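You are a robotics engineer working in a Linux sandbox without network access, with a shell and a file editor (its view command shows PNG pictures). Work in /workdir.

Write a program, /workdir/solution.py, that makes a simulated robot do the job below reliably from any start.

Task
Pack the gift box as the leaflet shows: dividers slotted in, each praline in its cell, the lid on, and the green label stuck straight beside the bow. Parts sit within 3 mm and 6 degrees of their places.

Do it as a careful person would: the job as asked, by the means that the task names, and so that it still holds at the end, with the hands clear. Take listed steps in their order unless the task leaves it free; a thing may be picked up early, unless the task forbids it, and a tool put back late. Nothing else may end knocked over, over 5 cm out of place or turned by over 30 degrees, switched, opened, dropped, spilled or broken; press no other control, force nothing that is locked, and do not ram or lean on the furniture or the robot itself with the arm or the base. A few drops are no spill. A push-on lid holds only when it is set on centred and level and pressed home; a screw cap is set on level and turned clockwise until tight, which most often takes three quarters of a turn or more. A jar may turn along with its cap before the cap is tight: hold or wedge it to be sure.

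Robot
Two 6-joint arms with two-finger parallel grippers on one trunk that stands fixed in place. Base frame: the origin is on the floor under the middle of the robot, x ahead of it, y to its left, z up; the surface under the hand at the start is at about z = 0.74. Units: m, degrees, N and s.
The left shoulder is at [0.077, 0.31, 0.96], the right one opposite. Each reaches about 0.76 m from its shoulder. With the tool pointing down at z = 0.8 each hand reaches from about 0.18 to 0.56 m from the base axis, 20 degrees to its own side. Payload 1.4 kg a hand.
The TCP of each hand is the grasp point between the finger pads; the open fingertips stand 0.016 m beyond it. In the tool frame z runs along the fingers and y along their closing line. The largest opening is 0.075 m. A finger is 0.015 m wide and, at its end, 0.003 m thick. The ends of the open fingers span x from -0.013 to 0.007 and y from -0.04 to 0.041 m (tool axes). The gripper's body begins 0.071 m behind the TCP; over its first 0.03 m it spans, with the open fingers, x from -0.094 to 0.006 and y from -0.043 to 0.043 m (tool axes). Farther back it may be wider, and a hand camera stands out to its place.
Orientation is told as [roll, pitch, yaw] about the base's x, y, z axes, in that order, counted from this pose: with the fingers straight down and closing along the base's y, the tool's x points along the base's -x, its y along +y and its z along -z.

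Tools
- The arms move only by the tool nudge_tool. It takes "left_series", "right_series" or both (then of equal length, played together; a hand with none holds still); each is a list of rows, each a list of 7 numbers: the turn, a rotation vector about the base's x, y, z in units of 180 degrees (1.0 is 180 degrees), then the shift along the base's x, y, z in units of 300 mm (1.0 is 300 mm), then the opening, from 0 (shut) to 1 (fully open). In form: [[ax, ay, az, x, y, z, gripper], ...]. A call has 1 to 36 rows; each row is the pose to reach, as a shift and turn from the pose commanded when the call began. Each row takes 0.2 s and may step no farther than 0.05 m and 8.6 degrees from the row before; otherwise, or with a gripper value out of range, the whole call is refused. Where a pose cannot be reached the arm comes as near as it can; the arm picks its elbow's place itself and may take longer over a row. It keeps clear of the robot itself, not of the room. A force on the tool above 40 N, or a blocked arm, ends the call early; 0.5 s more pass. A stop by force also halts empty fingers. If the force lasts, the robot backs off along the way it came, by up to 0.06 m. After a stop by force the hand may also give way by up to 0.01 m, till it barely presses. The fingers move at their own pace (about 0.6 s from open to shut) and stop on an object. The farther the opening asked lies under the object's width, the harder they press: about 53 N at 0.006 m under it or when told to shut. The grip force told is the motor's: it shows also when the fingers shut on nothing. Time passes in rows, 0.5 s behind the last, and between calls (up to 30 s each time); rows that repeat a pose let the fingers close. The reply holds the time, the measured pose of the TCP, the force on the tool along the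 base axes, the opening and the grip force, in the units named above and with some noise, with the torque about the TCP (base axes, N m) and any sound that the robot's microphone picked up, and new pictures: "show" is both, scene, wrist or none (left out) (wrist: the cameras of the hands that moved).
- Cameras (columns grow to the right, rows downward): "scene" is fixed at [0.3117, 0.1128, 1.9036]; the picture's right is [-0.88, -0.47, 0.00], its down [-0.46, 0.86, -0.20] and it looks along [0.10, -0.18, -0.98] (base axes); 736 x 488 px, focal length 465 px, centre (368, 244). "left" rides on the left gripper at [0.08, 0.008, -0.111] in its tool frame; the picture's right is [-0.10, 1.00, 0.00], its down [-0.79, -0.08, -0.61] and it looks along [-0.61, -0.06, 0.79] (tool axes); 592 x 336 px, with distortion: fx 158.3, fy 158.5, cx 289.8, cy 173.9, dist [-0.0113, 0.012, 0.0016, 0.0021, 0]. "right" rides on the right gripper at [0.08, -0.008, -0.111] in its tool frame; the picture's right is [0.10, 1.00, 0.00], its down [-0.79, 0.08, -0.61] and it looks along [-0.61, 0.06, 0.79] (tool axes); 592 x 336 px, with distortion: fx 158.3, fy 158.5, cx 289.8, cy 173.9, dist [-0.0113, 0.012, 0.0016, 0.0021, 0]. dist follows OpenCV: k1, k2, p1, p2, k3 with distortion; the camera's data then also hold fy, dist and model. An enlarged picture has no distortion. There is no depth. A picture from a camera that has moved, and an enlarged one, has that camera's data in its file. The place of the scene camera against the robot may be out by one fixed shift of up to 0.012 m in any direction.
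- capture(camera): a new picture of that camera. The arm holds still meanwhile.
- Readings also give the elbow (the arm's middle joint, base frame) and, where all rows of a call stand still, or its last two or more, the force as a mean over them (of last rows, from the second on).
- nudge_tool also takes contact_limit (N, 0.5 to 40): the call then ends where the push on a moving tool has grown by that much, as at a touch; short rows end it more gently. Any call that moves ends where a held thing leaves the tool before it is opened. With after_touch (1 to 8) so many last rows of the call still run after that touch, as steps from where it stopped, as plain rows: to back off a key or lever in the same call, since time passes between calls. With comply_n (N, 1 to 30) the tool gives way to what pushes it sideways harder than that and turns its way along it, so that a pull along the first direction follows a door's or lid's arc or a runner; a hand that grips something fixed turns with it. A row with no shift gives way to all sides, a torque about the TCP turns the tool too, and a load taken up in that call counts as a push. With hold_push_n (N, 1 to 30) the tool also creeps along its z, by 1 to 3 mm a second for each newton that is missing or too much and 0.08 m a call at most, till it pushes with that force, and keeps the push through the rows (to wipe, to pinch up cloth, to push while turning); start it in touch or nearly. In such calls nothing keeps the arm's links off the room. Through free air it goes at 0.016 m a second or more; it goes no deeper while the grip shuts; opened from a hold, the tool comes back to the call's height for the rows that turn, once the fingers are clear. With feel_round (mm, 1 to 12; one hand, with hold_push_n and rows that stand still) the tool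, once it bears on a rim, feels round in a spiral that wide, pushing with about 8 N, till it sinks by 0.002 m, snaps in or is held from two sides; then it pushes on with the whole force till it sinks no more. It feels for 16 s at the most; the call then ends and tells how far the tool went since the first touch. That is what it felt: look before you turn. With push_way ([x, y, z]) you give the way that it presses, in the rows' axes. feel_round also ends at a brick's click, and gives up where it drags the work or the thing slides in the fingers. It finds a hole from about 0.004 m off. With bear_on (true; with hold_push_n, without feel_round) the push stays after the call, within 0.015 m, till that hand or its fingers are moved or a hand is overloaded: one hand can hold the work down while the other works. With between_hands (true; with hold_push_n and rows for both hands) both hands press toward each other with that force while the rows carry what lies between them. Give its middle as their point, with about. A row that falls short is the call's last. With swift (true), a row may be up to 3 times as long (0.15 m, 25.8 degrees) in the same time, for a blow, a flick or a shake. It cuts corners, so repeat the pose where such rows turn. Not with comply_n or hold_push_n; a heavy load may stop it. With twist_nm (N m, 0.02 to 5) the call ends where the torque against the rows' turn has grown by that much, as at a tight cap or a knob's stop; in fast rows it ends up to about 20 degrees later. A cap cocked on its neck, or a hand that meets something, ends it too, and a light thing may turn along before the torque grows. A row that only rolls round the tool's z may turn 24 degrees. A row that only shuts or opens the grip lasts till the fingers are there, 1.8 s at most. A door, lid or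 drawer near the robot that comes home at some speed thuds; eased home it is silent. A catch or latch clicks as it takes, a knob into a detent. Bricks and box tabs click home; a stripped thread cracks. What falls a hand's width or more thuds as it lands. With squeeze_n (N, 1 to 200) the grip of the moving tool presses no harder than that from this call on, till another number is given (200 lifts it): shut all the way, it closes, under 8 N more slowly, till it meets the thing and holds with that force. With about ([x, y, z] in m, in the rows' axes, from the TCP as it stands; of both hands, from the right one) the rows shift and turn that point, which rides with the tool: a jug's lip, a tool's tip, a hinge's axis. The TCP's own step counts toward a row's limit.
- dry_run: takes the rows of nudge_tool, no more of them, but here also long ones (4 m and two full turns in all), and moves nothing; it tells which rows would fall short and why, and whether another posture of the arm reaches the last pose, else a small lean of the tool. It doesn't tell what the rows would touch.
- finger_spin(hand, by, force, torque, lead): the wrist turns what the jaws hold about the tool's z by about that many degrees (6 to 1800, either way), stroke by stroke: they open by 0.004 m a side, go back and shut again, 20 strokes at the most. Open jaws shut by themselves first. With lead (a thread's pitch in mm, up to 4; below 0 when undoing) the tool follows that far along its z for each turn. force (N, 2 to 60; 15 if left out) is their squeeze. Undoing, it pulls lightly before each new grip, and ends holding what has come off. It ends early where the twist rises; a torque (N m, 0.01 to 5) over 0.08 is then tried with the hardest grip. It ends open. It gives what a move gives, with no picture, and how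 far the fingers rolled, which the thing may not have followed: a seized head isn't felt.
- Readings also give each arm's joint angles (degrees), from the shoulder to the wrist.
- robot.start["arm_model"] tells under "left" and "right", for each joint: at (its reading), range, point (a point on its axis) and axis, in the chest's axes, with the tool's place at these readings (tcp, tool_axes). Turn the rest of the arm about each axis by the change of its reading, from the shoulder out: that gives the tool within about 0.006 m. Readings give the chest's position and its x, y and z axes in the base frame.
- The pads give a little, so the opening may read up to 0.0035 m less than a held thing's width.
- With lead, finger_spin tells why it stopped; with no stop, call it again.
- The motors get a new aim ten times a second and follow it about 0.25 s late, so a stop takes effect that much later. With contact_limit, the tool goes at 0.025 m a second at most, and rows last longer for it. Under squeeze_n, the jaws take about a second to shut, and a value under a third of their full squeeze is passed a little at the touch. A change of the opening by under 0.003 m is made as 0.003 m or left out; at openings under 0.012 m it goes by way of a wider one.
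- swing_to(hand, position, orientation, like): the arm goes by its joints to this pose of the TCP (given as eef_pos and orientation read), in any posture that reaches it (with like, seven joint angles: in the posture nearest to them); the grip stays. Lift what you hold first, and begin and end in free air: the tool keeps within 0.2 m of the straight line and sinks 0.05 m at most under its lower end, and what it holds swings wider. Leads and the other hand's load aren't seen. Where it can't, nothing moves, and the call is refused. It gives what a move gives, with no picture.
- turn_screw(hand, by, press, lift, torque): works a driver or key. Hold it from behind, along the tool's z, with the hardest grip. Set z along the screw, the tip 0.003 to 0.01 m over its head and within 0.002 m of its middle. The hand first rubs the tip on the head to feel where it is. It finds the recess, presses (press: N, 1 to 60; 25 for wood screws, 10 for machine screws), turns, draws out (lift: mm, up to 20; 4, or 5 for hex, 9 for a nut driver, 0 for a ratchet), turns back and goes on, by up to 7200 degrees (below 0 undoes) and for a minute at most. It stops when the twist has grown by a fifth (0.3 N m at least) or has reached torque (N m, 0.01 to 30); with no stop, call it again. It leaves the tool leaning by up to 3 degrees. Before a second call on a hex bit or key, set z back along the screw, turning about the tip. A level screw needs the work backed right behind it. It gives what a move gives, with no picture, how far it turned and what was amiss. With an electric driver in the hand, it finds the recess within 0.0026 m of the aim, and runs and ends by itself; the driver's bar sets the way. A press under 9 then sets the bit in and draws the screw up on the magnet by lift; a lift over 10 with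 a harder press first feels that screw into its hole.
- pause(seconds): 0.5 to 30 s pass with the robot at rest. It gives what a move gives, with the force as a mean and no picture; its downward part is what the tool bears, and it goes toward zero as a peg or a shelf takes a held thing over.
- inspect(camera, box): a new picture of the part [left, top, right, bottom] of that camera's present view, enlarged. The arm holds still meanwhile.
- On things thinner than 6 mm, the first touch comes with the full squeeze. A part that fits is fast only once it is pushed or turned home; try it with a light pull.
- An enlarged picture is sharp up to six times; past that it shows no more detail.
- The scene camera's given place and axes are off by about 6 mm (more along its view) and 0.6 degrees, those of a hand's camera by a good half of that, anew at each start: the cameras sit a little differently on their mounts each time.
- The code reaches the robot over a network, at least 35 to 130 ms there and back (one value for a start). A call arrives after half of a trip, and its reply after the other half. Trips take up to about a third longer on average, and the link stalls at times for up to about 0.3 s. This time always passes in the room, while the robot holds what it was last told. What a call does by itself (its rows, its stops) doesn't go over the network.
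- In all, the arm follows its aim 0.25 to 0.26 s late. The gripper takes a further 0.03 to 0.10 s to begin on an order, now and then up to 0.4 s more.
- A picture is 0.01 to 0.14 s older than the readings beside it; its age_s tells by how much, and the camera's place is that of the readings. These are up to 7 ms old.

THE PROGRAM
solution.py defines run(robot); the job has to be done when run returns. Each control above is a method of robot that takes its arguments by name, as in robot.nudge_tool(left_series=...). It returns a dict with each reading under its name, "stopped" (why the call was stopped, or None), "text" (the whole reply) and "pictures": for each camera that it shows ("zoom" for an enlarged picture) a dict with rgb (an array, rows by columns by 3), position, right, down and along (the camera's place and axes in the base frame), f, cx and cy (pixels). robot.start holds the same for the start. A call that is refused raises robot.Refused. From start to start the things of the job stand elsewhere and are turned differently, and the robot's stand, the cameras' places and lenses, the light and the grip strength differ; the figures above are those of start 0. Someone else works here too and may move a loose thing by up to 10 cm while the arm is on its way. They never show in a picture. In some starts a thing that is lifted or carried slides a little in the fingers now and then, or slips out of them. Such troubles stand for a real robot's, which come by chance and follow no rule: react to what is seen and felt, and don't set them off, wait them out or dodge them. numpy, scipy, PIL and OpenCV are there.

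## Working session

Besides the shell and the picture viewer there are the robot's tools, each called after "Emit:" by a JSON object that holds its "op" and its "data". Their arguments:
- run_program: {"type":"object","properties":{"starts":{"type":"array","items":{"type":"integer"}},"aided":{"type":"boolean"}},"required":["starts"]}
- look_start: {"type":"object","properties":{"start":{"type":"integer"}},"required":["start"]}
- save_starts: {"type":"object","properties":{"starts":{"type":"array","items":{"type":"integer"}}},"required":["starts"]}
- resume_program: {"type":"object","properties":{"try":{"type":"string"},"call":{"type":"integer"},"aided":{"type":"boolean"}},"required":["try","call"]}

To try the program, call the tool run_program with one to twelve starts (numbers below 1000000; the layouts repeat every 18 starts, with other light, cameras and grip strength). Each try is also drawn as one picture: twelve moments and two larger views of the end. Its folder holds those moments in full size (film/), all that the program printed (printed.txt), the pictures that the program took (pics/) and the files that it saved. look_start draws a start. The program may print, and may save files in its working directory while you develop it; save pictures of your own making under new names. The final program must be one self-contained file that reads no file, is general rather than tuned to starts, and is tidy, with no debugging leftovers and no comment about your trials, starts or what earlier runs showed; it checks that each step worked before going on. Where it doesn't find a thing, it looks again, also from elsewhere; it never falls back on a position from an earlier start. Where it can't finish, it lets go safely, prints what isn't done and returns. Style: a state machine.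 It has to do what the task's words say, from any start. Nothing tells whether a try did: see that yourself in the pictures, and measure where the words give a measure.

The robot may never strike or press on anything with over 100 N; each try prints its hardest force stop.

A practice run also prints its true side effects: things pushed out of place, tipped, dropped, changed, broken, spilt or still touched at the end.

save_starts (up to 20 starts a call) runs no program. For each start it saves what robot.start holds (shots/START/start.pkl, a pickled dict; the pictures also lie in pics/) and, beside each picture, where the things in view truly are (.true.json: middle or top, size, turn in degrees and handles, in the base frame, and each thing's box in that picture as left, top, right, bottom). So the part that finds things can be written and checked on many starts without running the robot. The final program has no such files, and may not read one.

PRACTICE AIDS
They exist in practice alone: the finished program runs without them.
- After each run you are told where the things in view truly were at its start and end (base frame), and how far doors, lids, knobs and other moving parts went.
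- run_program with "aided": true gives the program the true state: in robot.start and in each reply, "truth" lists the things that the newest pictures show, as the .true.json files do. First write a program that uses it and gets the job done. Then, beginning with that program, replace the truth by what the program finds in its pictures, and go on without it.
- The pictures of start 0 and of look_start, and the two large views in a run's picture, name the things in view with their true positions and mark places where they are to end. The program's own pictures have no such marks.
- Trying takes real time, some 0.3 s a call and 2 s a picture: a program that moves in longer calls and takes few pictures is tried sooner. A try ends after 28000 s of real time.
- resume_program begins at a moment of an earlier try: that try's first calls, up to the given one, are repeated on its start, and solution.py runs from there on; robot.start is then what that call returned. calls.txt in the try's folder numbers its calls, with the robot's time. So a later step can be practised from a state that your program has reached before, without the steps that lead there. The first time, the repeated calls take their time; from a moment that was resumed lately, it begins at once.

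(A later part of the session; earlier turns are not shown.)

```bash
cd /workdir && ls && ls src dev && wc -l src/*.py && cat build.sh
```

```text
build.sh
dev
pics
runs
shots
solution.py
src
start0
tmp
dev:
base.py
c1.py
c2.py
c3.py
c4.py
c5.py
c6.py
c7.py
col.py
drop.py
e1.py
e10.py
e11.py
e2.py
e3.py
e4.py
e5.py
e6.py
e7.py
e8.py
e9.py
exp_div.py
exp_drop1.py
exp_lie.py
exp_play.py
f1.py
f2.py
g1.py
kin.py
l1.py
m1.py
mk.sh
p1.py
p2.py
p3.py
pre.py
resume.old
sv.py
t1.py
t2.py
t3.py
t4.py
t5.py
trace.py
vis0.py
vis1.py
xlib.py

src:
a_geom.py
b_arm.py
c_vision.py
d_parts.py
e_calib.py
f_room.py
g_cell.py
h_job.py
   111 src/a_geom.py
   239 src/b_arm.py
   240 src/c_vision.py
   322 src/d_parts.py
    54 src/e_calib.py
   103 src/f_room.py
   240 src/g_cell.py
   873 src/h_job.py
  2182 total
#!/bin/bash
# build.sh [exp.py ...] = dev build ; build.sh final = clean build
cd /workdir
if [ "$1" = final ]; then cat src/*.py | grep -v '#DEV$' | grep -v '^#MASKS' > solution.py; else cat src/*.py dev/trace.py $@ > solution.py; fi
python3 -m py_compile solution.py && rm -rf __pycache__
```

```bash
cd /workdir && cat src/d_parts.py
```

```text
# ---------------------------------------------------------------------------- the parts

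TABLE = 0.74
BOX_LENGTH, BOX_WIDTH, BOX_HEIGHT, WALL, FLOOR, PITCH = 0.239, 0.082, 0.030, 0.003, 0.004, 0.039
DIVIDER_HEIGHT, DIVIDER_THICKNESS, RACK_HEIGHT = 0.016, 0.002, 0.010
LABEL_LENGTH, LABEL_WIDTH, DISPENSER_HEIGHT = 0.06, 0.05, 0.076


@dataclass(eq=False)
class Shape:
    """A kind of thing. Its frame lies in the middle of its underside."""
    name: str
    size: tuple
    edges: callable
    pattern: tuple = None
    share: float = 0.45

    @cached_property
    def corners(self):
        return cuboid(*self.size)


def cuboid(length, width, height, foot=0.0):
    return np.array([(x * length / 2, y * width / 2, foot + z * height)
                     for x in (-1, 1) for y in (-1, 1) for z in (0, 1)])


def hand_bodies(opening):
    """Corner points of the convex pieces of the two fingers, in the tool's frame."""
    levels = [[(x, opening / 2 + y, z) for x in (0.006, back) for y in (0, thickness)]
              for z, back, thickness in FINGER_SECTIONS]
    return [np.array(a + b) * [1, side, 1] for side in (-1, 1) for a, b in zip(levels, levels[1:])]


def finger_edges(_eye):
    """The outline of the fully open fingertips, in the tool's frame."""
    rows = []
    for side in (-1, 1):
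        y = FULL_OPENING / 2
        for start, end, inward, step in (
                ((0.006, y + 0.0034, 0.013), (0.006, y + 0.0068, -0.006), (0, -1, 0), 0.001),
                ((0.005, y, 0.0156), (-0.004, y, 0.0156), (0, 1, 0), 0.001),
                ((-0.0062, y, 0.0141), (-0.017, y, 0.0023), (0, 1, 0), 0.001),
                ((0.006, y + 0.0016, 0.016), (0.006, y + 0.0024, 0.016), (0, 0, -1), 0.0004)):
            rows.append(edge(*np.array([start, end, inward]) * [1, side, 1], step, 0))
    return [(np.vstack(rows), "hand", "not hand")]


def pinching_edges(eye):
    """The outline of the nearer fingertip on a thin plate, as seen from the side."""
    y = np.sign(eye[1]) * 0.003
    corners = np.array([(0.006, y, -0.02), (0.006, y, FINGERTIP), (-0.005, y, FINGERTIP), (-0.029, y, -0.009)])
    return [(np.vstack([edge(a, b, corners.mean(0) - a, 0.0007, 0.0015) for a, b in zip(corners, corners[1:])]),
             "hand", "not hand")]


def box_edges(eye):
    """The box's outline, the inner edge of its rim and the borders of its golden floor."""
    outer, rims, floor, rim = [outline(BOX.corners, eye)], [], [], UP * BOX_HEIGHT
    for k in range(4):
        out, along = rot_z(90 * k)[:3, :2].T

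        def side(a, b, height, inward):
            return edge(out * a - along * b + height, out * a + along * b + height, inward)
        a, b = np.roll([BOX_LENGTH / 2 - WALL, BOX_WIDTH / 2 - WALL], k)
        if eye @ out > a:
            floor.append(side(a, b, rim, out))
            continue
        if eye @ out < a - 0.15 * eye[2]:
            rims.append(side(a, b, rim, -UP))
        rows = side(a, b, UP * FLOOR, out)
        sight = rows[:, :3] + (eye - rows[:, :3]) * (BOX_HEIGHT - FLOOR) / (eye[2] - FLOOR)
        shown = (np.abs(sight[:, :2]) < [BOX_LENGTH / 2 - WALL, BOX_WIDTH / 2 - WALL]).all(1)
        floor.append(rows[shown & (np.abs(wrap(rows[:, :3] @ along, PITCH)) > 0.008)])
    return [(np.vstack(rows), inside, outside) for rows, inside, outside in (
        (outer, "maroon", "not maroon"), (rims, "lining", "not lining"), (floor, "reddish", "gold")) if rows]


def rack_edges(eye):
    return [(outline(RACK.corners, eye), "wood", "not wood gold")]


def label_edges(eye):
    return [(outline(LABEL.corners, eye, 0.001), "label", "not label")]


def label_front_edges(_eye):
    """The label's far edge and the sides next to it, in a frame on that edge."""
    half = LABEL_WIDTH / 2
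    rows = [edge((-0.012, y, 0), (0, y, 0), (0, -y, 0), 0.0005, 0.001) for y in (-half, half)]
    return [(np.vstack(rows + [edge((0, -half, 0), (0, half, 0), (-1, 0, 0), 0.001)]), "label", "not label")]


BOX = Shape("box", (BOX_LENGTH, BOX_WIDTH, BOX_HEIGHT), box_edges, (0.14, [
    ("maroon", BOX_HEIGHT, 1.0, band(BOX_LENGTH, BOX_WIDTH, 0.005)),
    ("maroon", BOX_HEIGHT, -0.5, within(0.2, 0.02)),
    ("gold", BOX_HEIGHT / 2, 0.3, within(0.2, 0.05))]), 0.35)
RACK = Shape("rack", (0.15, 0.26, RACK_HEIGHT), rack_edges, (0.17, [
    ("wood", RACK_HEIGHT, 1.0, band(0.15, 0.26, 0.012)),
    ("wood", RACK_HEIGHT, -0.7, band(0.175, 0.285, 0.012))]))
LABEL = Shape("label", (LABEL_LENGTH, LABEL_WIDTH, 0), label_edges, (0.05, [
    ("label", DISPENSER_HEIGHT, 1.0, band(LABEL_LENGTH, LABEL_WIDTH, 0.008)),
    ("label", DISPENSER_HEIGHT, -0.5, band(LABEL_LENGTH + 0.02, LABEL_WIDTH + 0.02, 0.008)),
    ("label", DISPENSER_HEIGHT, -0.3, within(0.012, 0.02, 0.013))]))


@dataclass(eq=False)
class Divider:
    """A divider with its slot in the rack's frame and its place in the box's frame."""
    length: float
    slot: np.ndarray
    place: np.ndarray

    @property
    def size(self):
        return self.length, DIVIDER_THICKNESS, DIVIDER_HEIGHT

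    def edges(self, eye):
        return [(outline(cuboid(*self.size), eye, 0.001), "gold", "not gold")]


LONG_DIVIDER = Divider(0.232, pose((0.054, 0, FLOOR), UP * 90), shift(z=FLOOR))
SHORT_DIVIDERS = [Divider(0.075, shift(-0.029, 0.05 * k, FLOOR), pose((-PITCH * k, 0, FLOOR), UP * 90))
                  for k in (0, 1, -1, 2, -2)]
DIVIDERS = (LONG_DIVIDER, *SHORT_DIVIDERS)

LID_LENGTH, LID_WIDTH, LID_HEIGHT, LID_WALL, RIBBON, BOW = 0.244, 0.087, 0.015, 0.002, 0.016, 0.061
LID_SEAT = shift(z=0.018)


def ribbon_edges(eye):
    """The lid's ribbon, from the bow down to the foot of the nearer side."""
    near, half, top = np.sign(eye[1]) * (LID_WIDTH / 2 + 0.0008), RIBBON / 2, LID_HEIGHT + 0.0005
    rows = [edge((x, y, top), (x, near, z), (-x, 0, 0), 0.0007, 0.001)
            for x in (-half, half) for y, z in ((0.3 * near, top), (near, 0))]
    end = 0 if abs(eye[1]) > abs(near) else top
    rows.append(edge((-half, near, end), (half, near, end), (0, -near, top - end), 0.0007))
    return [(np.vstack(rows), "gold", "not gold")]


def lid_edges(eye):
    rim = outline(LID.corners, eye, 0.003)
    return [(rim[np.abs(rim[:, 0]) > RIBBON], "not gold", "not gold")] + ribbon_edges(eye)


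def package_edges(eye):
    """Both borders of the box's rim as it shows through the clear lid, and the foot of a wall in plain view."""
    rows = []
    for k in range(4):
        out, along = rot_z(90 * k)[:3, :2].T
        a, b = np.roll([BOX_LENGTH / 2, BOX_WIDTH / 2], k)
        plain = eye @ out > a + 0.4 * eye[2]
        for middle, inward in ((out * (a - WALL) + UP * BOX_HEIGHT, out),
                               (out * a, UP) if plain else (out * a + UP * BOX_HEIGHT, -out)):
            rows.append(edge(middle - along * b, middle + along * b, inward, trim=0.005))
    return [(np.vstack(rows), "veiled", "not veiled")]


def bow_pattern(height):
    return [("gold", height, 0.7, within(RIBBON, LID_WIDTH)), ("gold", height + 0.01, 0.3, within(BOW, RIBBON))]


LID = Shape("lid", (LID_LENGTH, LID_WIDTH, LID_HEIGHT), lid_edges, (
    0.08, bow_pattern(LID_HEIGHT) + [("gold", LID_HEIGHT, -2.0, band(0.12, 0.12, 0.012))]))
PACKAGE = Shape("closed box", (LID_LENGTH, LID_WIDTH, LID_SEAT[2, 3] + LID_HEIGHT), package_edges, (
    0.14, bow_pattern(BOX_HEIGHT)[:1] + [("veiled", BOX_HEIGHT, 0.7, band(BOX_LENGTH, BOX_WIDTH, 0.005))]), 0.35)
LABEL_PLACE, LABEL_FRONT = pose((0.0748, 0, PACKAGE.size[2] + 0.0013), UP * 90), shift(LABEL_LENGTH / 2)


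def turned(profile, sides=28):
    """Corner points of a body with these (radius, height) pairs, given in millimetres."""
    angles = np.radians(90 + np.arange(sides) * 360 / sides)
    return np.array([(r * np.cos(a), r * np.sin(a), z) for r, z in profile for a in angles]) / 1000


def rounded_block(width, height, radius):
    ball = [rot_z(a)[:3, :3] @ rot_y(b)[:3, 0] for a in range(0, 360, 45) for b in range(-90, 91, 45)]
    return (cuboid(width - 2 * radius, width - 2 * radius, height - 2 * radius, radius)[:, None]
            + radius * np.array(ball)).reshape(-1, 3)


DOME = turned(((13.5, 0), (13.5, 11), (12.4, 16), (9.3, 19.8), (4.5, 21.7), (1, 22)))
NUT = turned(((5.3, 17.5), (5.3, 19.6), (3, 21.6)))
MIDDLE = shift(z=0.01)
# From a lean of less than this a praline falls back onto its foot.
STEADY_LEAN = 35


@dataclass(eq=False)
class Kind:
    """A kind of praline. It has flats every `flats` degrees and looks the same every `period`.

    When it is let go in a cell, it comes to rest by `drift` nearer to the hand's camera than it seemed.
    """
    name: str
    colour: str
    body: np.ndarray
    flats: float = 0
    period: float = 0
    roughness: float = 0.0003
    drift: float = 0.00065
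    nut: bool = False

    @property
    def spot_height(self):
        return 0.021 if self.nut else 0.012

    def blobs(self, view, area):
        rings = (self.colour, 0.008, 0.75), (self.colour, 0.004, 0.25), (self.colour, 0.02, -1.3), ("label", 0.02, -1.0)
        return spots(view, rings, 0.012, area)

    def spots(self, view, area):
        """Where pralines of this kind seem to be: (score, position). A nut shows better than white chocolate."""
        rings = ("milk", 0.0012, 1.0), ("not cream", 0.0085, -0.4), ("brown", 0.0085, -1.0)
        nuts = spots(view, rings, self.spot_height, area) if self.nut else []
        return nuts + [blob for blob in self.blobs(view, area) if all(norm(blob[1] - nut[1]) > 0.027 for nut in nuts)]

    def locate(self, view, point, heights, yaw=0.0, on_gold=False):
        """The best fit along the line of sight to a praline at this point, tried at these heights.

        Where an upright praline fits badly, ever more leaning ones are tried; they must fit clearly better.
        """
        eye, yaws, spin, fits = view.camera[:3, 3], np.arange(0, self.flats or 1, 15), 15 if self.flats else 0.1, []

        def in_line(sighted, height):
            return pose(eye + (sighted - eye) * (height - eye[2]) / (sighted - eye)[2], UP * yaw)
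        for height in heights:
            start = raised(in_line(point + UP * self.spot_height, height + self.spot_height), -self.spot_height)
            fits.append(self.fit(view, start, (0.015, 0.015, 0.008, 1, 1, spin), yaws, on_gold))
            if fits[-1].share > 0.8:
                break
        best = max(fits, key=lambda fit: fit.share)
        sighted = [blob for _, blob in self.blobs(view, around(point, 0.02))] + [best.pose[:3, 3] if best.share > 0.2 else point]
        middle = in_line(sighted[0] + UP * 0.012, heights[0] + 0.013)
        slight = [rot_z(way) @ rot_y(18) for way in range(0, 360, 60)]
        steep = [rot_z(way) @ rot_y(lean) for lean in (90, 45)[:1 + on_gold] for way in range(0, 360, 30)] + [rot_y(180)]
        for leans, doubt, margin in ((slight, 0.75 if on_gold else 0.9, 0.04), (steep, 0.75, 0.08)):
            if best.share < doubt:
                fit = max((self.fit(view, middle @ lean @ inv(MIDDLE), (0.01, 0.01, 0.008, 8, 8, spin),
                                    yaws[:1] if abs(lean[2, 2]) < 0.1 else yaws, on_gold) for lean in leans),
                          key=lambda fit: fit.merit)
                best = fit if fit.merit > best.merit + margin else best
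        return self.oriented(view, best)

    def oriented(self, view, fit):
        """Turns a fit so that the nut or the stripes lie as they show; the outline does not tell that."""
        half = shift(z=self.body[:, 2].max() / 2)
        away, facing = sorted((fit.pose, fit.pose @ half @ rot_x(180) @ inv(half)),
                              key=lambda frame: apply(inv(frame), view.camera[:3, 3])[2])
        x, y = np.meshgrid(*[np.linspace(-1, 1, 33)] * 2)

        def top(image, frame, radius):
            return view.sample(image, view.project(apply(frame, np.stack([radius * x, radius * y, 0 * x + 0.0208], -1))))
        if self.nut and tilt_of(fit.pose) > STEADY_LEAN:
            fit.pose = facing if top(view.mask("brown"), facing, 0.003).mean() > 0.2 else away
        elif self.period > self.flats:
            light = top(view.light, facing, 0.008)
            across, along = (light.mean(axis).std() / light.mean() for axis in (1, 0))
            fit.pose = away if max(across, along) < 0.06 else facing @ rot_z(90 * (across > along))
        return fit

    def fit(self, view, guess, spread, yaws=(0,), on_gold=False):
        """Fits the patch of colour first and the exact outline then. A nut on top serves as the patch."""
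        by_nut = self.nut and tilt_of(guess) < STEADY_LEAN
        colours = ("not gold", "gold") if on_gold else (self.colour, "not " + self.colour)

        def patch(eye):
            return [(outline(NUT, eye, 0.0005), "brown", "not brown") if by_nut else (outline(self.body, eye, 0.001), *colours)]

        def exact(eye):
            rim = outline(self.body, eye, 0.001), "any", "any" if on_gold or self.nut else colours[1]
            return [rim] + patch(eye) if by_nut else [rim]
        size = view.focal / norm(guess[:3, 3] - view.camera[:3, 3])
        reaches = [max(2.0, reach * size) for reach in (0.007, 0.004, 0.002, 0.001)]
        rough = max((track(view, patch, guess @ rot_z(yaw), spread, reaches, None, self.roughness) for yaw in yaws),
                    key=lambda fit: fit.share)
        fit = track(view, exact, at(guess[:3, 3], rough.pose), spread, (reaches[-1], 3, 2), rough.pose, self.roughness)
        fit.share = min(fit.share, 3 * rough.share)
        fit.merit = fit.share + rough.share / 2
        return fit


KINDS = (Kind("dark dome", "dark", DOME * 0.989),
         Kind("white nut", "ivory", turned(((12.8, 0), (13.5, 16.2), (12.3, 18))), nut=True),
         Kind("square milk", "milk", rounded_block(0.0247, 0.02, 0.002), 90, 180, drift=0.001),
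         Kind("pink fluted", "pink", DOME, roughness=0.0008),
         Kind("green pistachio", "green", turned(((14.6, 0), (14.6, 16.5), (11.75, 20.6)), 6), 60, 60, drift=0.0017),
         Kind("red dome", "red", DOME * 0.984))


@dataclass(eq=False)
class Praline:
    """Its pose is the level frame that it would have if it were set upright about its middle."""
    kind: Kind
    pose: np.ndarray = None
    lean: np.ndarray = field(default_factory=lambda: np.eye(4))
    staged: bool = False
    size = (0.029, 0.029, 0.022)

    def lay(self, frame):
        """Takes over the true frame of the praline."""
        tip = unit(np.cross(frame[:3, 2], UP)) * tilt_of(frame)
        self.pose = level(at(apply(frame, MIDDLE[:3, 3]), pose(turn=tip) @ frame)) @ inv(MIDDLE)
        self.lean = inv(self.pose) @ frame if tilt_of(frame) > 7 else np.eye(4)
        return self

    @property
    def toppled(self):
        return tilt_of(self.lean) > STEADY_LEAN

    def directions(self, radial):
        """The ways, in its pose's axes, in which the hand may face to grip it squarely."""
        if self.toppled:
            return heading(self.lean[:3, 2]) + np.arange(0, 360, 90)
        return np.arange(90, 450, self.kind.flats) if self.kind.flats else radial + np.arange(-90, 91, 15)


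# The leaflet's back row from left to right, then its front row; places are in the box's frame.
CELLS = ([Praline(kind, shift((k - 2.5) * PITCH, PITCH / 2, FLOOR)) for k, kind in enumerate(KINDS)]
         + [Praline(kind, shift((k - 2.5) * PITCH, -PITCH / 2, FLOOR)) for k, kind in enumerate(KINDS[::-1])])
```

```bash
cd /workdir && sed -n 1,450p src/h_job.py
```

```text
# ---------------------------------------------------------------------------- the job

WORK_POSE = (0.355, -0.16, 150)
SHOW_POINT, STAGE = (0.37, -0.15, 0.855), (0.31, 0.03)
WALL_OPENING, PLATE_OPENING, PRALINE_OPENING, CELL_OPENING = 0.016, 0.02, 0.044, 0.028
DIVIDER_GRIP, CELL_GRIP, PRALINE_SQUEEZE = 0.0085, 0.012, 3
LABEL_OPENING, DAB_OPENING, LABEL_SLOPE = 0.03, 0.022, 25
EASY_REACH = 0.66
ATTEMPTS = 10


def pinch(arm, thickness, what, force=200):
    """Shuts the fingers on a thing. The pads give, so the opening reads less than its thickness."""
    width = arm.close(force)
    LOG("pinch", width)  #DEV
    if not max(0.25 * thickness, thickness - 0.013) < width < 1.02 * thickness + 0.001:
        raise Setback("the fingers missed the " + what)


def lookout(arm, praline, grip):
    """The pose above a grip from which a praline is measured. The camera must not see it too flat."""
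    return raised(grounded(praline.pose) @ grip, max(0.03, 0.09 - (grip @ arm.mount)[2, 3]))


def seat_of(praline):
    """The cell in which a praline in the box's frame stands upright, if there is one."""
    for cell in CELLS:
        off = praline.pose[:3, 3] - cell.pose[:3, 3]
        if np.abs(off[:2]).max() < 0.007 and off[2] < 0.008 and tilt_of(praline.lean) < 25:
            return cell
    return None


def cell_grips(height):
    """The grips that fit into a cell, each with its cost."""
    return [(abs(tilt - 15) / 20, round_grip(direction, tilt, height))
            for direction, tilt in product((-90, 90), (5, 10, 15, 20, 25))]


def righting(held):
    """How to set down a praline that is held like this: (cost, the hand's tilt).

    One that cannot be brought near enough to upright is first laid on its side.
    """
    tilts = np.arange(-35, 51)
    leans = np.degrees(np.arccos(np.clip(-held[::2, 2] @ [np.sin(np.radians(tilts)), np.cos(np.radians(tilts))], -1, 1)))
    costs = np.where(leans < STEADY_LEAN, leans / 20, 3 + np.abs(leans - 90) / 20) + np.abs(tilts - 15) / 400
    return costs.min() + 2 * abs(held[1, 2]), tilts[costs.argmin()]


class Packer(Workplace):
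    """The states of the job. Each does one step, checks it and returns the next state."""

    def __init__(self, robot):
        super().__init__(robot)
        self.box_place = self.rack_home = self.label_place = self.lost = None
        self.rack_pulled = self.closed = self.label_laid = self.labelled = False
        self.unchecked, self.attempt, self.failed, self.tries = [], [], [], Counter()
        self.drift = np.zeros(2)

    def undone(self):
        """The steps of the leaflet that are still to do."""
        steps = [("slot in a divider", divider in self.slotted) for divider in DIVIDERS]
        steps += [("pack a %s praline" % cell.kind.name, cell in self.packed) for cell in CELLS]
        steps += [("put the lid on", self.closed), ("stick the label on", self.labelled)]
        return [step for step, done in steps if not done]

    def start(self):
        for arm in (self.left, self.right):
            arm.swing(resting_pose(arm))
        self.parked = {"left", "right"}
        return self.choose

    def choose(self):
        """Goes on with what a hand holds, or else with the first thing that is not done."""
        self.attempt = []
        if self.missing and not (self.load and self.load.thing is self.missing):
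            return self.look_again
        if self.load:
            carriers = {BOX: self.set_box, LID: self.set_lid, LABEL: self.aim_label}
            carriers.update(dict.fromkeys(DIVIDERS, self.show_divider))
            return carriers.get(self.load.thing, self.place_praline if self.load.goal is not None else self.stage_praline)
        for wanted, state in ((not self.right.calibrated, self.calibrate_right),
                              (LID not in self.known and not self.closed, self.survey_near),
                              (self.unchecked, self.check_praline),
                              (self.lost, self.search_praline),
                              (PACKAGE in self.known and not self.closed, self.check_lid),
                              (self.box_astray(), self.take_box),
                              (not self.left.calibrated, self.calibrate_left),
                              (len(self.slotted) < len(DIVIDERS), self.take_divider),
                              (LABEL not in self.known and not self.closed, self.survey_far),
                              (len(self.packed) < len(CELLS), self.take_praline),
                              (not self.closed, self.take_lid),
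                              (not self.labelled, self.press_label if self.label_laid else self.take_label)):
            if wanted:
                return state
        return self.finish

    def recover(self):
        """Lifts the hands off the work after a setback. A hand keeps what it still holds."""
        self.failed += self.attempt
        for arm in (self.right, self.left):
            if arm.name not in self.parked:
                arm.send([arm.command] * 4)
                if self.load and self.load.arm is arm and not self.load.present:
                    self.note_loss()
                if arm.grip == 0 and not (self.load and self.load.arm is arm):
                    arm.open_to(arm.opening + 0.004)
                arm.line(raised(arm.pose, np.clip(0.83 - arm.pose[2, 3], 0.005, 0.05)), step=0.006, free=False)
            arm.anchor()
        return self.choose

    def note_loss(self):
        """Notes where to look for what has slipped out of the fingers. It may have moved packed pralines."""
        thing, frame, self.load = self.load.thing, self.load.pose, None
        if thing in (BOX, LID):
            self.unchecked += self.packed
            self.known[thing], self.missing = at((*frame[:2, 3], TABLE), level(frame)), thing
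        elif isinstance(thing, Praline):
            self.lost = thing, frame[:3, 3]

    def look_again(self):
        self.find(self.missing)
        return self.choose

    def finish(self):
        """Sets down what a hand still holds, clears the hands away and tells what is not done."""
        if self.load:
            load, spot = self.load, self.free_spot(self.load)
            self.travel(load.arm, load.tool(raised(spot, 0.02)))
            load.arm.line(load.tool(spot), step=0.004, free=False)
            self.let_go(load.arm, load.width + 0.012)
        for arm in (self.right, self.left):
            self.park(arm)

    def free_spot(self, load):
        """A place on the table with room for what a hand holds."""
        solids, arm, height = self.solids(load.thing), load.arm, TABLE + DISPENSER_HEIGHT * (load.thing is LABEL)
        frames = [(np.hypot(x - load.pose[0, 3], y - load.pose[1, 3]), at((x, y, height), level(load.pose)))
                  for x, y in product(np.arange(0.25, 0.6, 0.04), np.arange(-0.4, 0.45, 0.04))]
        return cheapest(frames, lambda frame: self.cost(arm, load.tool(raised(frame, 0.01)), PLATE_OPENING, solids[1:])
                        + crowding(clearance(frame, footprint(load.thing), solids[1:]), 0.02), "set the part down")

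    # ------------------------------------------------------------------------ getting ready

    def calibrate_right(self):
        self.calibrate(self.right)
        return self.choose

    def calibrate_left(self):
        self.calibrate(self.left)
        return self.choose

    def survey_near(self):
        self.rack_home = self.find(RACK)
        for point in ((0.3, -0.03), (0.46, 0.0)):
            self.note_pralines(self.overview(self.right, point))
        self.find(LID)
        return self.choose

    def survey_far(self):
        self.find(LABEL)
        for point in LOOKOUTS[Praline][:4]:
            self.note_pralines(self.overview(self.left, point))
        LOG([(p.kind.name[0], V(p.pose)[:2]) for p in self.loose])  #DEV
        return self.choose

    def box_astray(self):
        """Whether the open box is still to be brought to its working place, or has left it."""
        if self.box_place is None or BOX not in self.known:
            return not self.closed
        distance, angle = gap(self.known[BOX], self.box_place)
        return distance > 0.035 or angle > 12

    def take_box(self):
        """Takes the box by a wall to carry it to a free place that suits both arms."""
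        arm, box, solids = self.right, self.known[BOX], self.solids(BOX)
        x, y, yaw = WORK_POSE
        places = [(norm([dx / 0.04, dy / 0.05, turn / 20]) ** 2, pose((x + dx, y + dy, TABLE), UP * (yaw + turn)))
                  for dx, dy, turn in product(np.arange(-0.015, 0.05, 0.015), np.arange(-0.06, 0.1, 0.015), range(-10, 31, 10))]
        obstacles = self.solids(BOX, *self.packed)[1:]
        place = cheapest(places, lambda frame: 3 * crowding(clearance(frame, footprint(BOX), obstacles), 0.05)
                         + self.cell_cost(frame @ CELLS[5].pose @ round_grip(-90, 15, CELL_GRIP)), "find room for the box")
        spots, depth = ((0,), 0.007) if self.slotted else ((-PITCH / 2, PITCH / 2), 0.012)
        grips = [(tilt / 60, shift(y=side * (BOX_WIDTH - WALL) / 2) @ plate_grip(along, BOX_HEIGHT - depth, tilt, turn), place @ rot_z(flip))
                 for side, along, tilt, turn, flip in product((-1, 1), spots, range(0, 41, 10), (0, 180), (0,) if self.slotted else (0, 180))]
        grip, goal = cheapest(grips, lambda grip, goal: sum(self.cost(arm, frame @ grip, WALL_OPENING, solids, 0.004)
                                                            for frame in (box, goal)), "take the box")
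        self.approach(arm, BOX, grip, WALL_OPENING)
        pinch(arm, WALL, "box")
        self.load, self.box_place = Load(arm, BOX, inv(grip), goal), place
        return self.set_box

    def set_box(self):
        arm, load = self.right, self.load
        self.travel(arm, load.tool(raised(load.goal, 0.012)), 0.79)
        self.known[BOX] = load.pose
        self.measure(arm, BOX)
        arm.line(load.goal @ inv(self.known[BOX]) @ arm.pose, step=0.004, free=False)
        self.known[BOX] = self.box_place
        self.let_go(arm, WALL_OPENING)
        self.unchecked += self.packed
        self.measure(arm, BOX)
        return self.choose

    # ------------------------------------------------------------------------ dividers

    def divider_grip(self, divider, rack):
        """The best way to move a divider: (cost, (grip, its place in the box's frame))."""
        arm, solids = self.right, self.solids(divider)
        spots = (-PITCH / 2, PITCH / 2) if divider is LONG_DIVIDER else (-0.016, -0.012, 0.012, 0.016)
        grips = [(tilt, plate_grip(along, DIVIDER_GRIP, tilt, turn))
                 for along, tilt, turn in product(spots, range(-10, 36, 5), (0, 180))]
        options = [(abs(tilt) / 40 + arm.model.strain(rack @ divider.slot @ grip), grip, divider.place @ rot_z(flip))
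                   for tilt, grip in grips for flip in (0, 180)]
        return best_of(options, lambda grip, place: self.cost(arm, self.known[BOX] @ place @ grip, 0.008, solids, 0.005))

    def take_divider(self):
        """Draws the next divider out of the rack; a rack that was pulled near is first pushed back with it."""
        arm, divider, rack = self.right, DIVIDERS[len(self.slotted)], self.known[RACK]
        push_back = self.rack_pulled and divider is not LONG_DIVIDER
        cost, way = self.divider_grip(divider, self.rack_home if push_back else rack)
        LOG("divider", round(cost, 2))  #DEV
        if cost > 2 and push_back:
            self.rack_home = blend(self.rack_home, rack, 0.25)
            raise Setback("the rack cannot be pushed all the way back")
        if cost > 2:
            return self.pull_rack
        grip, place = way
        self.approach(arm, RACK, divider.slot @ grip, PLATE_OPENING)
        pinch(arm, DIVIDER_THICKNESS, "divider")
        if push_back:
            self.slide_rack(self.rack_home)
            self.rack_pulled = False
        self.load = Load(arm, divider, inv(grip), place)
        arm.line(raised(arm.pose, 0.012), step=0.003, free=False)
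        return self.show_divider

    def slide_rack(self, goal):
        """Slides the rack by the divider in the fingers. The arm yields to its friction, so it aims further."""
        arm, aim = self.right, self.right.pose
        held = inv(aim) @ self.known[RACK]
        for _ in range(4):
            left = (goal[:3, 3] - self.known[RACK][:3, 3]) * (1, 1, 0)
            LOG("rack left", left * 1e3, arm.readings["right_ft_force"])  #DEV
            if norm(left) < 0.007:
                break
            aim = pose(left) @ aim
            if gap(aim, pose(left) @ arm.pose)[0] > 0.025:
                break
            arm.line(aim, step=0.005, free=False)
            self.known[RACK] = arm.pose @ held
            self.measure(arm, RACK)
        arm.line(arm.pose, free=False)

    def pull_rack(self):
        """Pulls the rack by a short divider, just far enough to bring the next divider within reach."""
        arm, rack, solids = self.right, level(self.known[RACK]), self.solids(RACK)[1:]
        wanted, *others = DIVIDERS[len(self.slotted):]
        ways = [(other, *self.divider_grip(other, rack)) for other in others]
        grip = cheapest([(cost + 30 * abs(other.slot[1, 3]), other.slot @ way[0]) for other, cost, way in ways if way],
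                        lambda _: 0, "reach the rack")
        goals = [(np.hypot(x, y) / 0.1, rack @ shift(x, y)) for x, y in product(np.arange(-0.12, -0.02, 0.015), np.arange(-0.06, 0.07, 0.02))]
        goal = cheapest(goals, lambda goal: self.divider_grip(wanted, goal @ shift(0.008))[0] + arm.model.strain(goal @ grip)
                        + crowding(clearance(goal, footprint(RACK), solids), 0.02), "bring the rack within reach")
        LOG("pull", V(inv(rack) @ goal))  #DEV
        self.approach(arm, RACK, grip, PLATE_OPENING)
        pinch(arm, DIVIDER_THICKNESS, "divider")
        self.rack_pulled = wanted is LONG_DIVIDER
        self.slide_rack(goal)
        self.let_go(arm, PLATE_OPENING)
        self.measure(arm, RACK)
        return self.choose

    def show_divider(self):
        """The left camera measures from the side how the divider sits in the right hand."""
        arm, eye, load, divider = self.right, self.left, self.load, self.load.thing
        point = np.array(SHOW_POINT)
        sideways = [(0, load.tool(pose(point, UP * (eye.model.azimuth(point) + turn)))) for turn in (-90, 90)]
        self.travel(arm, cheapest(sideways, arm.model.strain, "show a divider"))
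        self.travel(eye, eye.facing(point, 64) @ shift(0.035, 0, -0.15), alone=False)
        view = eye.look(apply(load.pose, cuboid(*divider.size)), 0.02)
        plate = track(view, divider.edges, load.pose, (0.01, 0.006, 0.01, 1, 10, 2), (40, 24, 12, 6, 3, 2))
        fingers = track(view, pinching_edges, at(load.tool(plate.pose)[:3, 3], arm.pose),
                        (0.008, 0.0003, 0.008, 0.2, 1, 0.2), (20, 12, 6, 3, 2))
        grip = inv(plate.pose) @ fingers.pose
        LOG("shown %.2f %.2f" % (plate.share, fingers.share), V(grip @ load.held), V(inv(arm.pose) @ fingers.pose))  #DEV
        if min(plate.share, fingers.share) < 0.5:
            raise Setback("the divider is not seen clearly in the fingers")
        load.held = inv(at(grip[:3, 3] * (1, 0, 1), rot_y(rotation_vector(grip @ load.held)[1]) @ inv(load.held)))
        return self.insert_divider

    def insert_divider(self):
        """Dips one end under the rim, feels the wall with it and slides the divider down into its guides."""
        arm, load, divider = self.right, self.load, self.load.thing
        way = np.sign(apply(inv(load.held), arm.mount[:3, 3])[0])
        outward = -np.sign(apply(inv(self.known[BOX] @ load.goal), arm.model.shoulder)[1])
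        rise, dip, clear, press = (14, 5, -7, 4.5) if divider is LONG_DIVIDER else (6.5, 3, -4, 2.5)

        def tool(push, depth, rise=0, side=0):
            """Millimetres: the leading end's push and depth under the rim, the other end's rise, the side step."""
            end = shift(way * (divider.length / 2 + push / 1e3), outward * side / 1e3, BOX_HEIGHT - FLOOR - depth / 1e3)
            slant = rot_y(way * np.degrees(rise / 1e3 / divider.length))
            return load.tool(self.known[BOX] @ load.goal @ end @ slant @ shift(-way * divider.length / 2))

        def standing():
            return (inv(self.known[BOX] @ load.goal) @ load.pose)[:3, 3]
        if divider is LONG_DIVIDER:
            self.hover(arm, BOX, lambda: tool(40, -25, rise))
        self.hover(arm, BOX, lambda: tool(clear, -12, rise))
        arm.settle(tool(clear, -5, rise), 0.0008)
        arm.line(tool(clear, dip, rise), tool(2.5, dip, rise), tool(press, dip, rise), tool(press, 6, 2), step=0.002, free=False)
        self.measure(arm, BOX)
        push = way * standing()[0] * 1e3 - 0.3
        # Pressing down bends the arm outward, so the divider enters the guides' funnels from the inner side.
        arm.settle(tool(push, 7, side=-0.7), 0.0006, 0.001, 4)
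        LOG("entered", V(inv(self.known[BOX] @ load.goal) @ load.pose), way, outward)  #DEV
        arm.line(tool(push, 12, side=-0.7), tool(push, 19, side=0.7), step=0.0008, free=False)
        LOG("swept", V(inv(self.known[BOX] @ load.goal) @ load.pose), arm.readings["right_ft_force"])  #DEV
        for depth, allowed in ((22, 0.008), (30, 0.004)):
            arm.line(tool(push, depth), step=0.003, free=False)
            LOG("height", V(inv(self.known[BOX] @ load.goal) @ load.pose), arm.readings["right_ft_force"])  #DEV
            if standing()[2] > allowed:
                raise Setback("a divider stands %.0f mm high" % (standing()[2] * 1e3))
        self.let_go(arm, 0.008)
        self.slotted.append(divider)
        return self.choose

    # ------------------------------------------------------------------------ pralines

    def cell_cost(self, tool):
        """What it costs the right hand to work in a cell, which may lie near the robot's base."""
        return self.cost(self.right, tool, CELL_OPENING, [ROBOT_BASE])

    def open_cells(self):
        """The empty cells of the row that is being filled."""
        empty = [cell for cell in CELLS if cell not in self.packed]
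        return {cell.kind: cell for cell in empty if cell.pose[1, 3] == empty[0].pose[1, 3]}

    def access(self, arm, praline, grip, opening, solids):
        """What it costs to get at a loose praline with this grip, and to see it on the way."""
        frame, above = grounded(praline.pose), lookout(arm, praline, grip)
        sight = np.linspace(frame[:3, 3] + UP * 0.02, (above @ arm.mount)[:3, 3], 8)[2:]
        hidden = min(solid.distance(sight).min() for solid in solids) < 0.013
        failures = sum(distance < 0.04 and angle < 25 for distance, angle in (gap(above, tool) for tool in self.failed))
        closing = np.vstack([hand_spheres(part * opening) for part in (1, 0.85, 0.7, 0.55)])
        return crowding(clearance(frame @ grip, closing, solids), 0.007) + 3 * hidden + 2 * failures

    def fetch_grip(self, arm, praline):
        """The best grip to bring a loose praline near: (cost, (grip, no place in the box))."""
        solids, frame = self.solids(praline), praline.pose
        radial = arm.model.azimuth(frame[:3, 3]) - yaw_of(frame)
        grips = [(abs(tilt - 15) / 40 + abs(wrap(direction - radial)) / 150,
                  round_grip(direction, tilt, 0.004 if praline.toppled else 0.007))
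                 for direction, tilt in product(praline.directions(radial), range(-30 * praline.toppled, 51, 5))]
        return best_of([(cost + arm.model.strain(frame @ grip) + righting(inv(grip) @ praline.lean)[0], grip, None)
                        for cost, grip in grips],
                       lambda grip, _: self.access(arm, praline, grip, PRALINE_OPENING, solids))

    def raking_grip(self, arm, praline):
        """The best way to lay the shut fingers over a praline's far edge: (cost, (grip, the pull))."""
        solids, frame, pulls = self.solids(praline), grounded(praline.pose), []
        azimuth = arm.model.azimuth(frame[:3, 3])
        for turn, length in product(range(-60, 61, 20), (0.03, 0.045, 0.06)):
            pull = pose(apply(rot_z(azimuth + turn), (-length, 0, 0)))
            path = np.linspace(frame[:3, 3], (pull @ frame)[:3, 3], 4)[1:]
            room = min(solid.distance(path).min() for solid in solids[1:]) - Praline.size[0] / 2
            pulls.append((abs(turn) / 100 + crowding(room, 0.02) + max(arm.model.radius(path[-1]) - EASY_REACH, 0) / 0.03, pull))
        grips = [((0.02 - beyond) / 0.01 + abs(abs(roll) - 90) / 60, hook_grip(azimuth - yaw_of(frame) + turn, tilt, roll, beyond))
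                 for turn, tilt, roll, beyond in product(range(-20, 21, 10), range(54, 76, 3), (-105, -90, -75, 75, 90, 105),
                                                         (0.018, 0.012, 0.005))]
        grips = [(cost + arm.model.strain(frame @ grip), grip) for cost, grip in grips]
        return best_of([(cost + extra, grip, pull) for cost, grip in grips for extra, pull in pulls],
                       lambda grip, pull: self.access(arm, praline, grip, 0.0, solids)
                       + self.cost(arm, pull @ frame @ grip, 0.0, solids), 0.3)

    def packing_grip(self, arm, praline):
        """The best grip to put a praline into its cell: (cost, (grip, its place in the box's frame))."""
        solids, kind, box = self.solids(praline), praline.kind, self.known[BOX]
        cell, options = self.open_cells()[kind], []
        for cost, grip in cell_grips(CELL_GRIP) if not praline.toppled else ():
            placing = cost + self.cell_cost(box @ cell.pose @ grip)
            options += [(placing + arm.model.strain(praline.pose @ rot_z(turn) @ grip), rot_z(turn) @ grip, cell.pose @ rot_z(-turn))
                        for turn in np.arange(0, 360 * np.isfinite(placing), kind.period or 15)]
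        return best_of([(cost + abs(wrap(heading(-(praline.pose @ grip)[:3, 0]) - arm.model.azimuth(praline.pose[:3, 3]))) / 150, grip, place)
                        for cost, grip, place in options],
                       lambda grip, _: self.access(arm, praline, grip, PRALINE_OPENING, solids))

    def take_praline(self):
        """Takes a staged praline for its cell, or else the handiest one that the row needs."""
        needed = [praline for praline in self.loose if praline.kind in self.open_cells()]
        if not needed:
            return self.search_praline
        options = [(arm.model.radius(praline.pose[:3, 3]) / 0.1 + extra, arm, praline, plan)
                   for praline in needed for arm in (self.left, self.right)
                   for extra, plan in ((0, self.fetch_grip), (6, self.raking_grip))]
        options += [(-9, self.right, praline, self.packing_grip) for praline in needed if praline.staged]
        best = best_of(options, lambda arm, praline, plan: plan(arm, praline)[0])[1]
        if not best:
            self.loose = [praline for praline in self.loose if praline not in needed]
            raise Setback("there is no way to reach a praline")
        arm, praline, plan = best
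        if plan == self.raking_grip:
            return partial(self.rake_praline, arm, praline)
        grip, place = self.close_in(arm, praline, plan, PRALINE_OPENING)
        arm.line(raised(praline.pose @ grip, 0.02), raised(praline.pose @ grip, 0.001), step=0.008)
        arm.settle(praline.pose @ grip, 0.001, 0.0015, 6)
        self.grasp(arm, praline, grip, place)
        self.loose.remove(praline)
        return self.choose

    def grasp(self, arm, praline, grip, place=None):
        """Shuts the fingers on a praline, which centres it between them."""
        pinch(arm, Praline.size[0], "praline", PRALINE_SQUEEZE)
        held = inv(grip)
        held[::2, 3] = (inv(arm.pose) @ praline.pose)[::2, 3]
        self.load = Load(arm, praline, held @ praline.lean if place is None else held, place)

    def close_in(self, arm, praline, plan, opening):
        """Hovers over a loose praline until a look shows it under the fingers. Returns the planned way."""
        arm.grip, way = opening / FULL_OPENING, None
        for _ in range(6):
            if not way:
                cost, way = plan(arm, praline)
            if not way:
                raise Setback("there is no grip on the %s praline" % praline.kind.name)
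            self.attempt, toppled = [lookout(arm, praline, way[0])], praline.toppled
            self.travel(arm, *self.attempt, 0.79)
            moved = self.measure_praline(arm, praline)
            distance, angle = gap(arm.pose, lookout(arm, praline, way[0]))
            crowded = self.cost(arm, grounded(praline.pose) @ way[0], opening, self.solids(praline), 0.007) > cost + 0.5
            if angle > 12 or crowded or praline.toppled != toppled:
                way = None
            elif moved < 0.012 and distance < 0.02:
                LOG("take", arm.name, plan.__name__, "%.2f" % cost, V(way[0]))  #DEV
                return way
        raise Setback("the %s praline keeps moving" % praline.kind.name)

    def rake_praline(self, arm, praline):
        """Draws a praline that offers no grip to a better place with the fingertips."""
        grip, pull = self.close_in(arm, praline, self.raking_grip, 0.0)
        target = praline.pose @ grip
        arm.settle(raised(target, 0.015), 0.002, 0.003, 3)
        arm.line(target, pull @ target, step=0.003, free=False)
        LOG("raked", V(pull), V(inv(pull @ target) @ arm.pose), arm.readings[arm.name + "_ft_force"])  #DEV
        arm.line(raised(arm.pose, 0.035), step=0.008)
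        before, praline.pose = praline.pose, pull @ praline.pose
        self.measure_praline(arm, praline)
```

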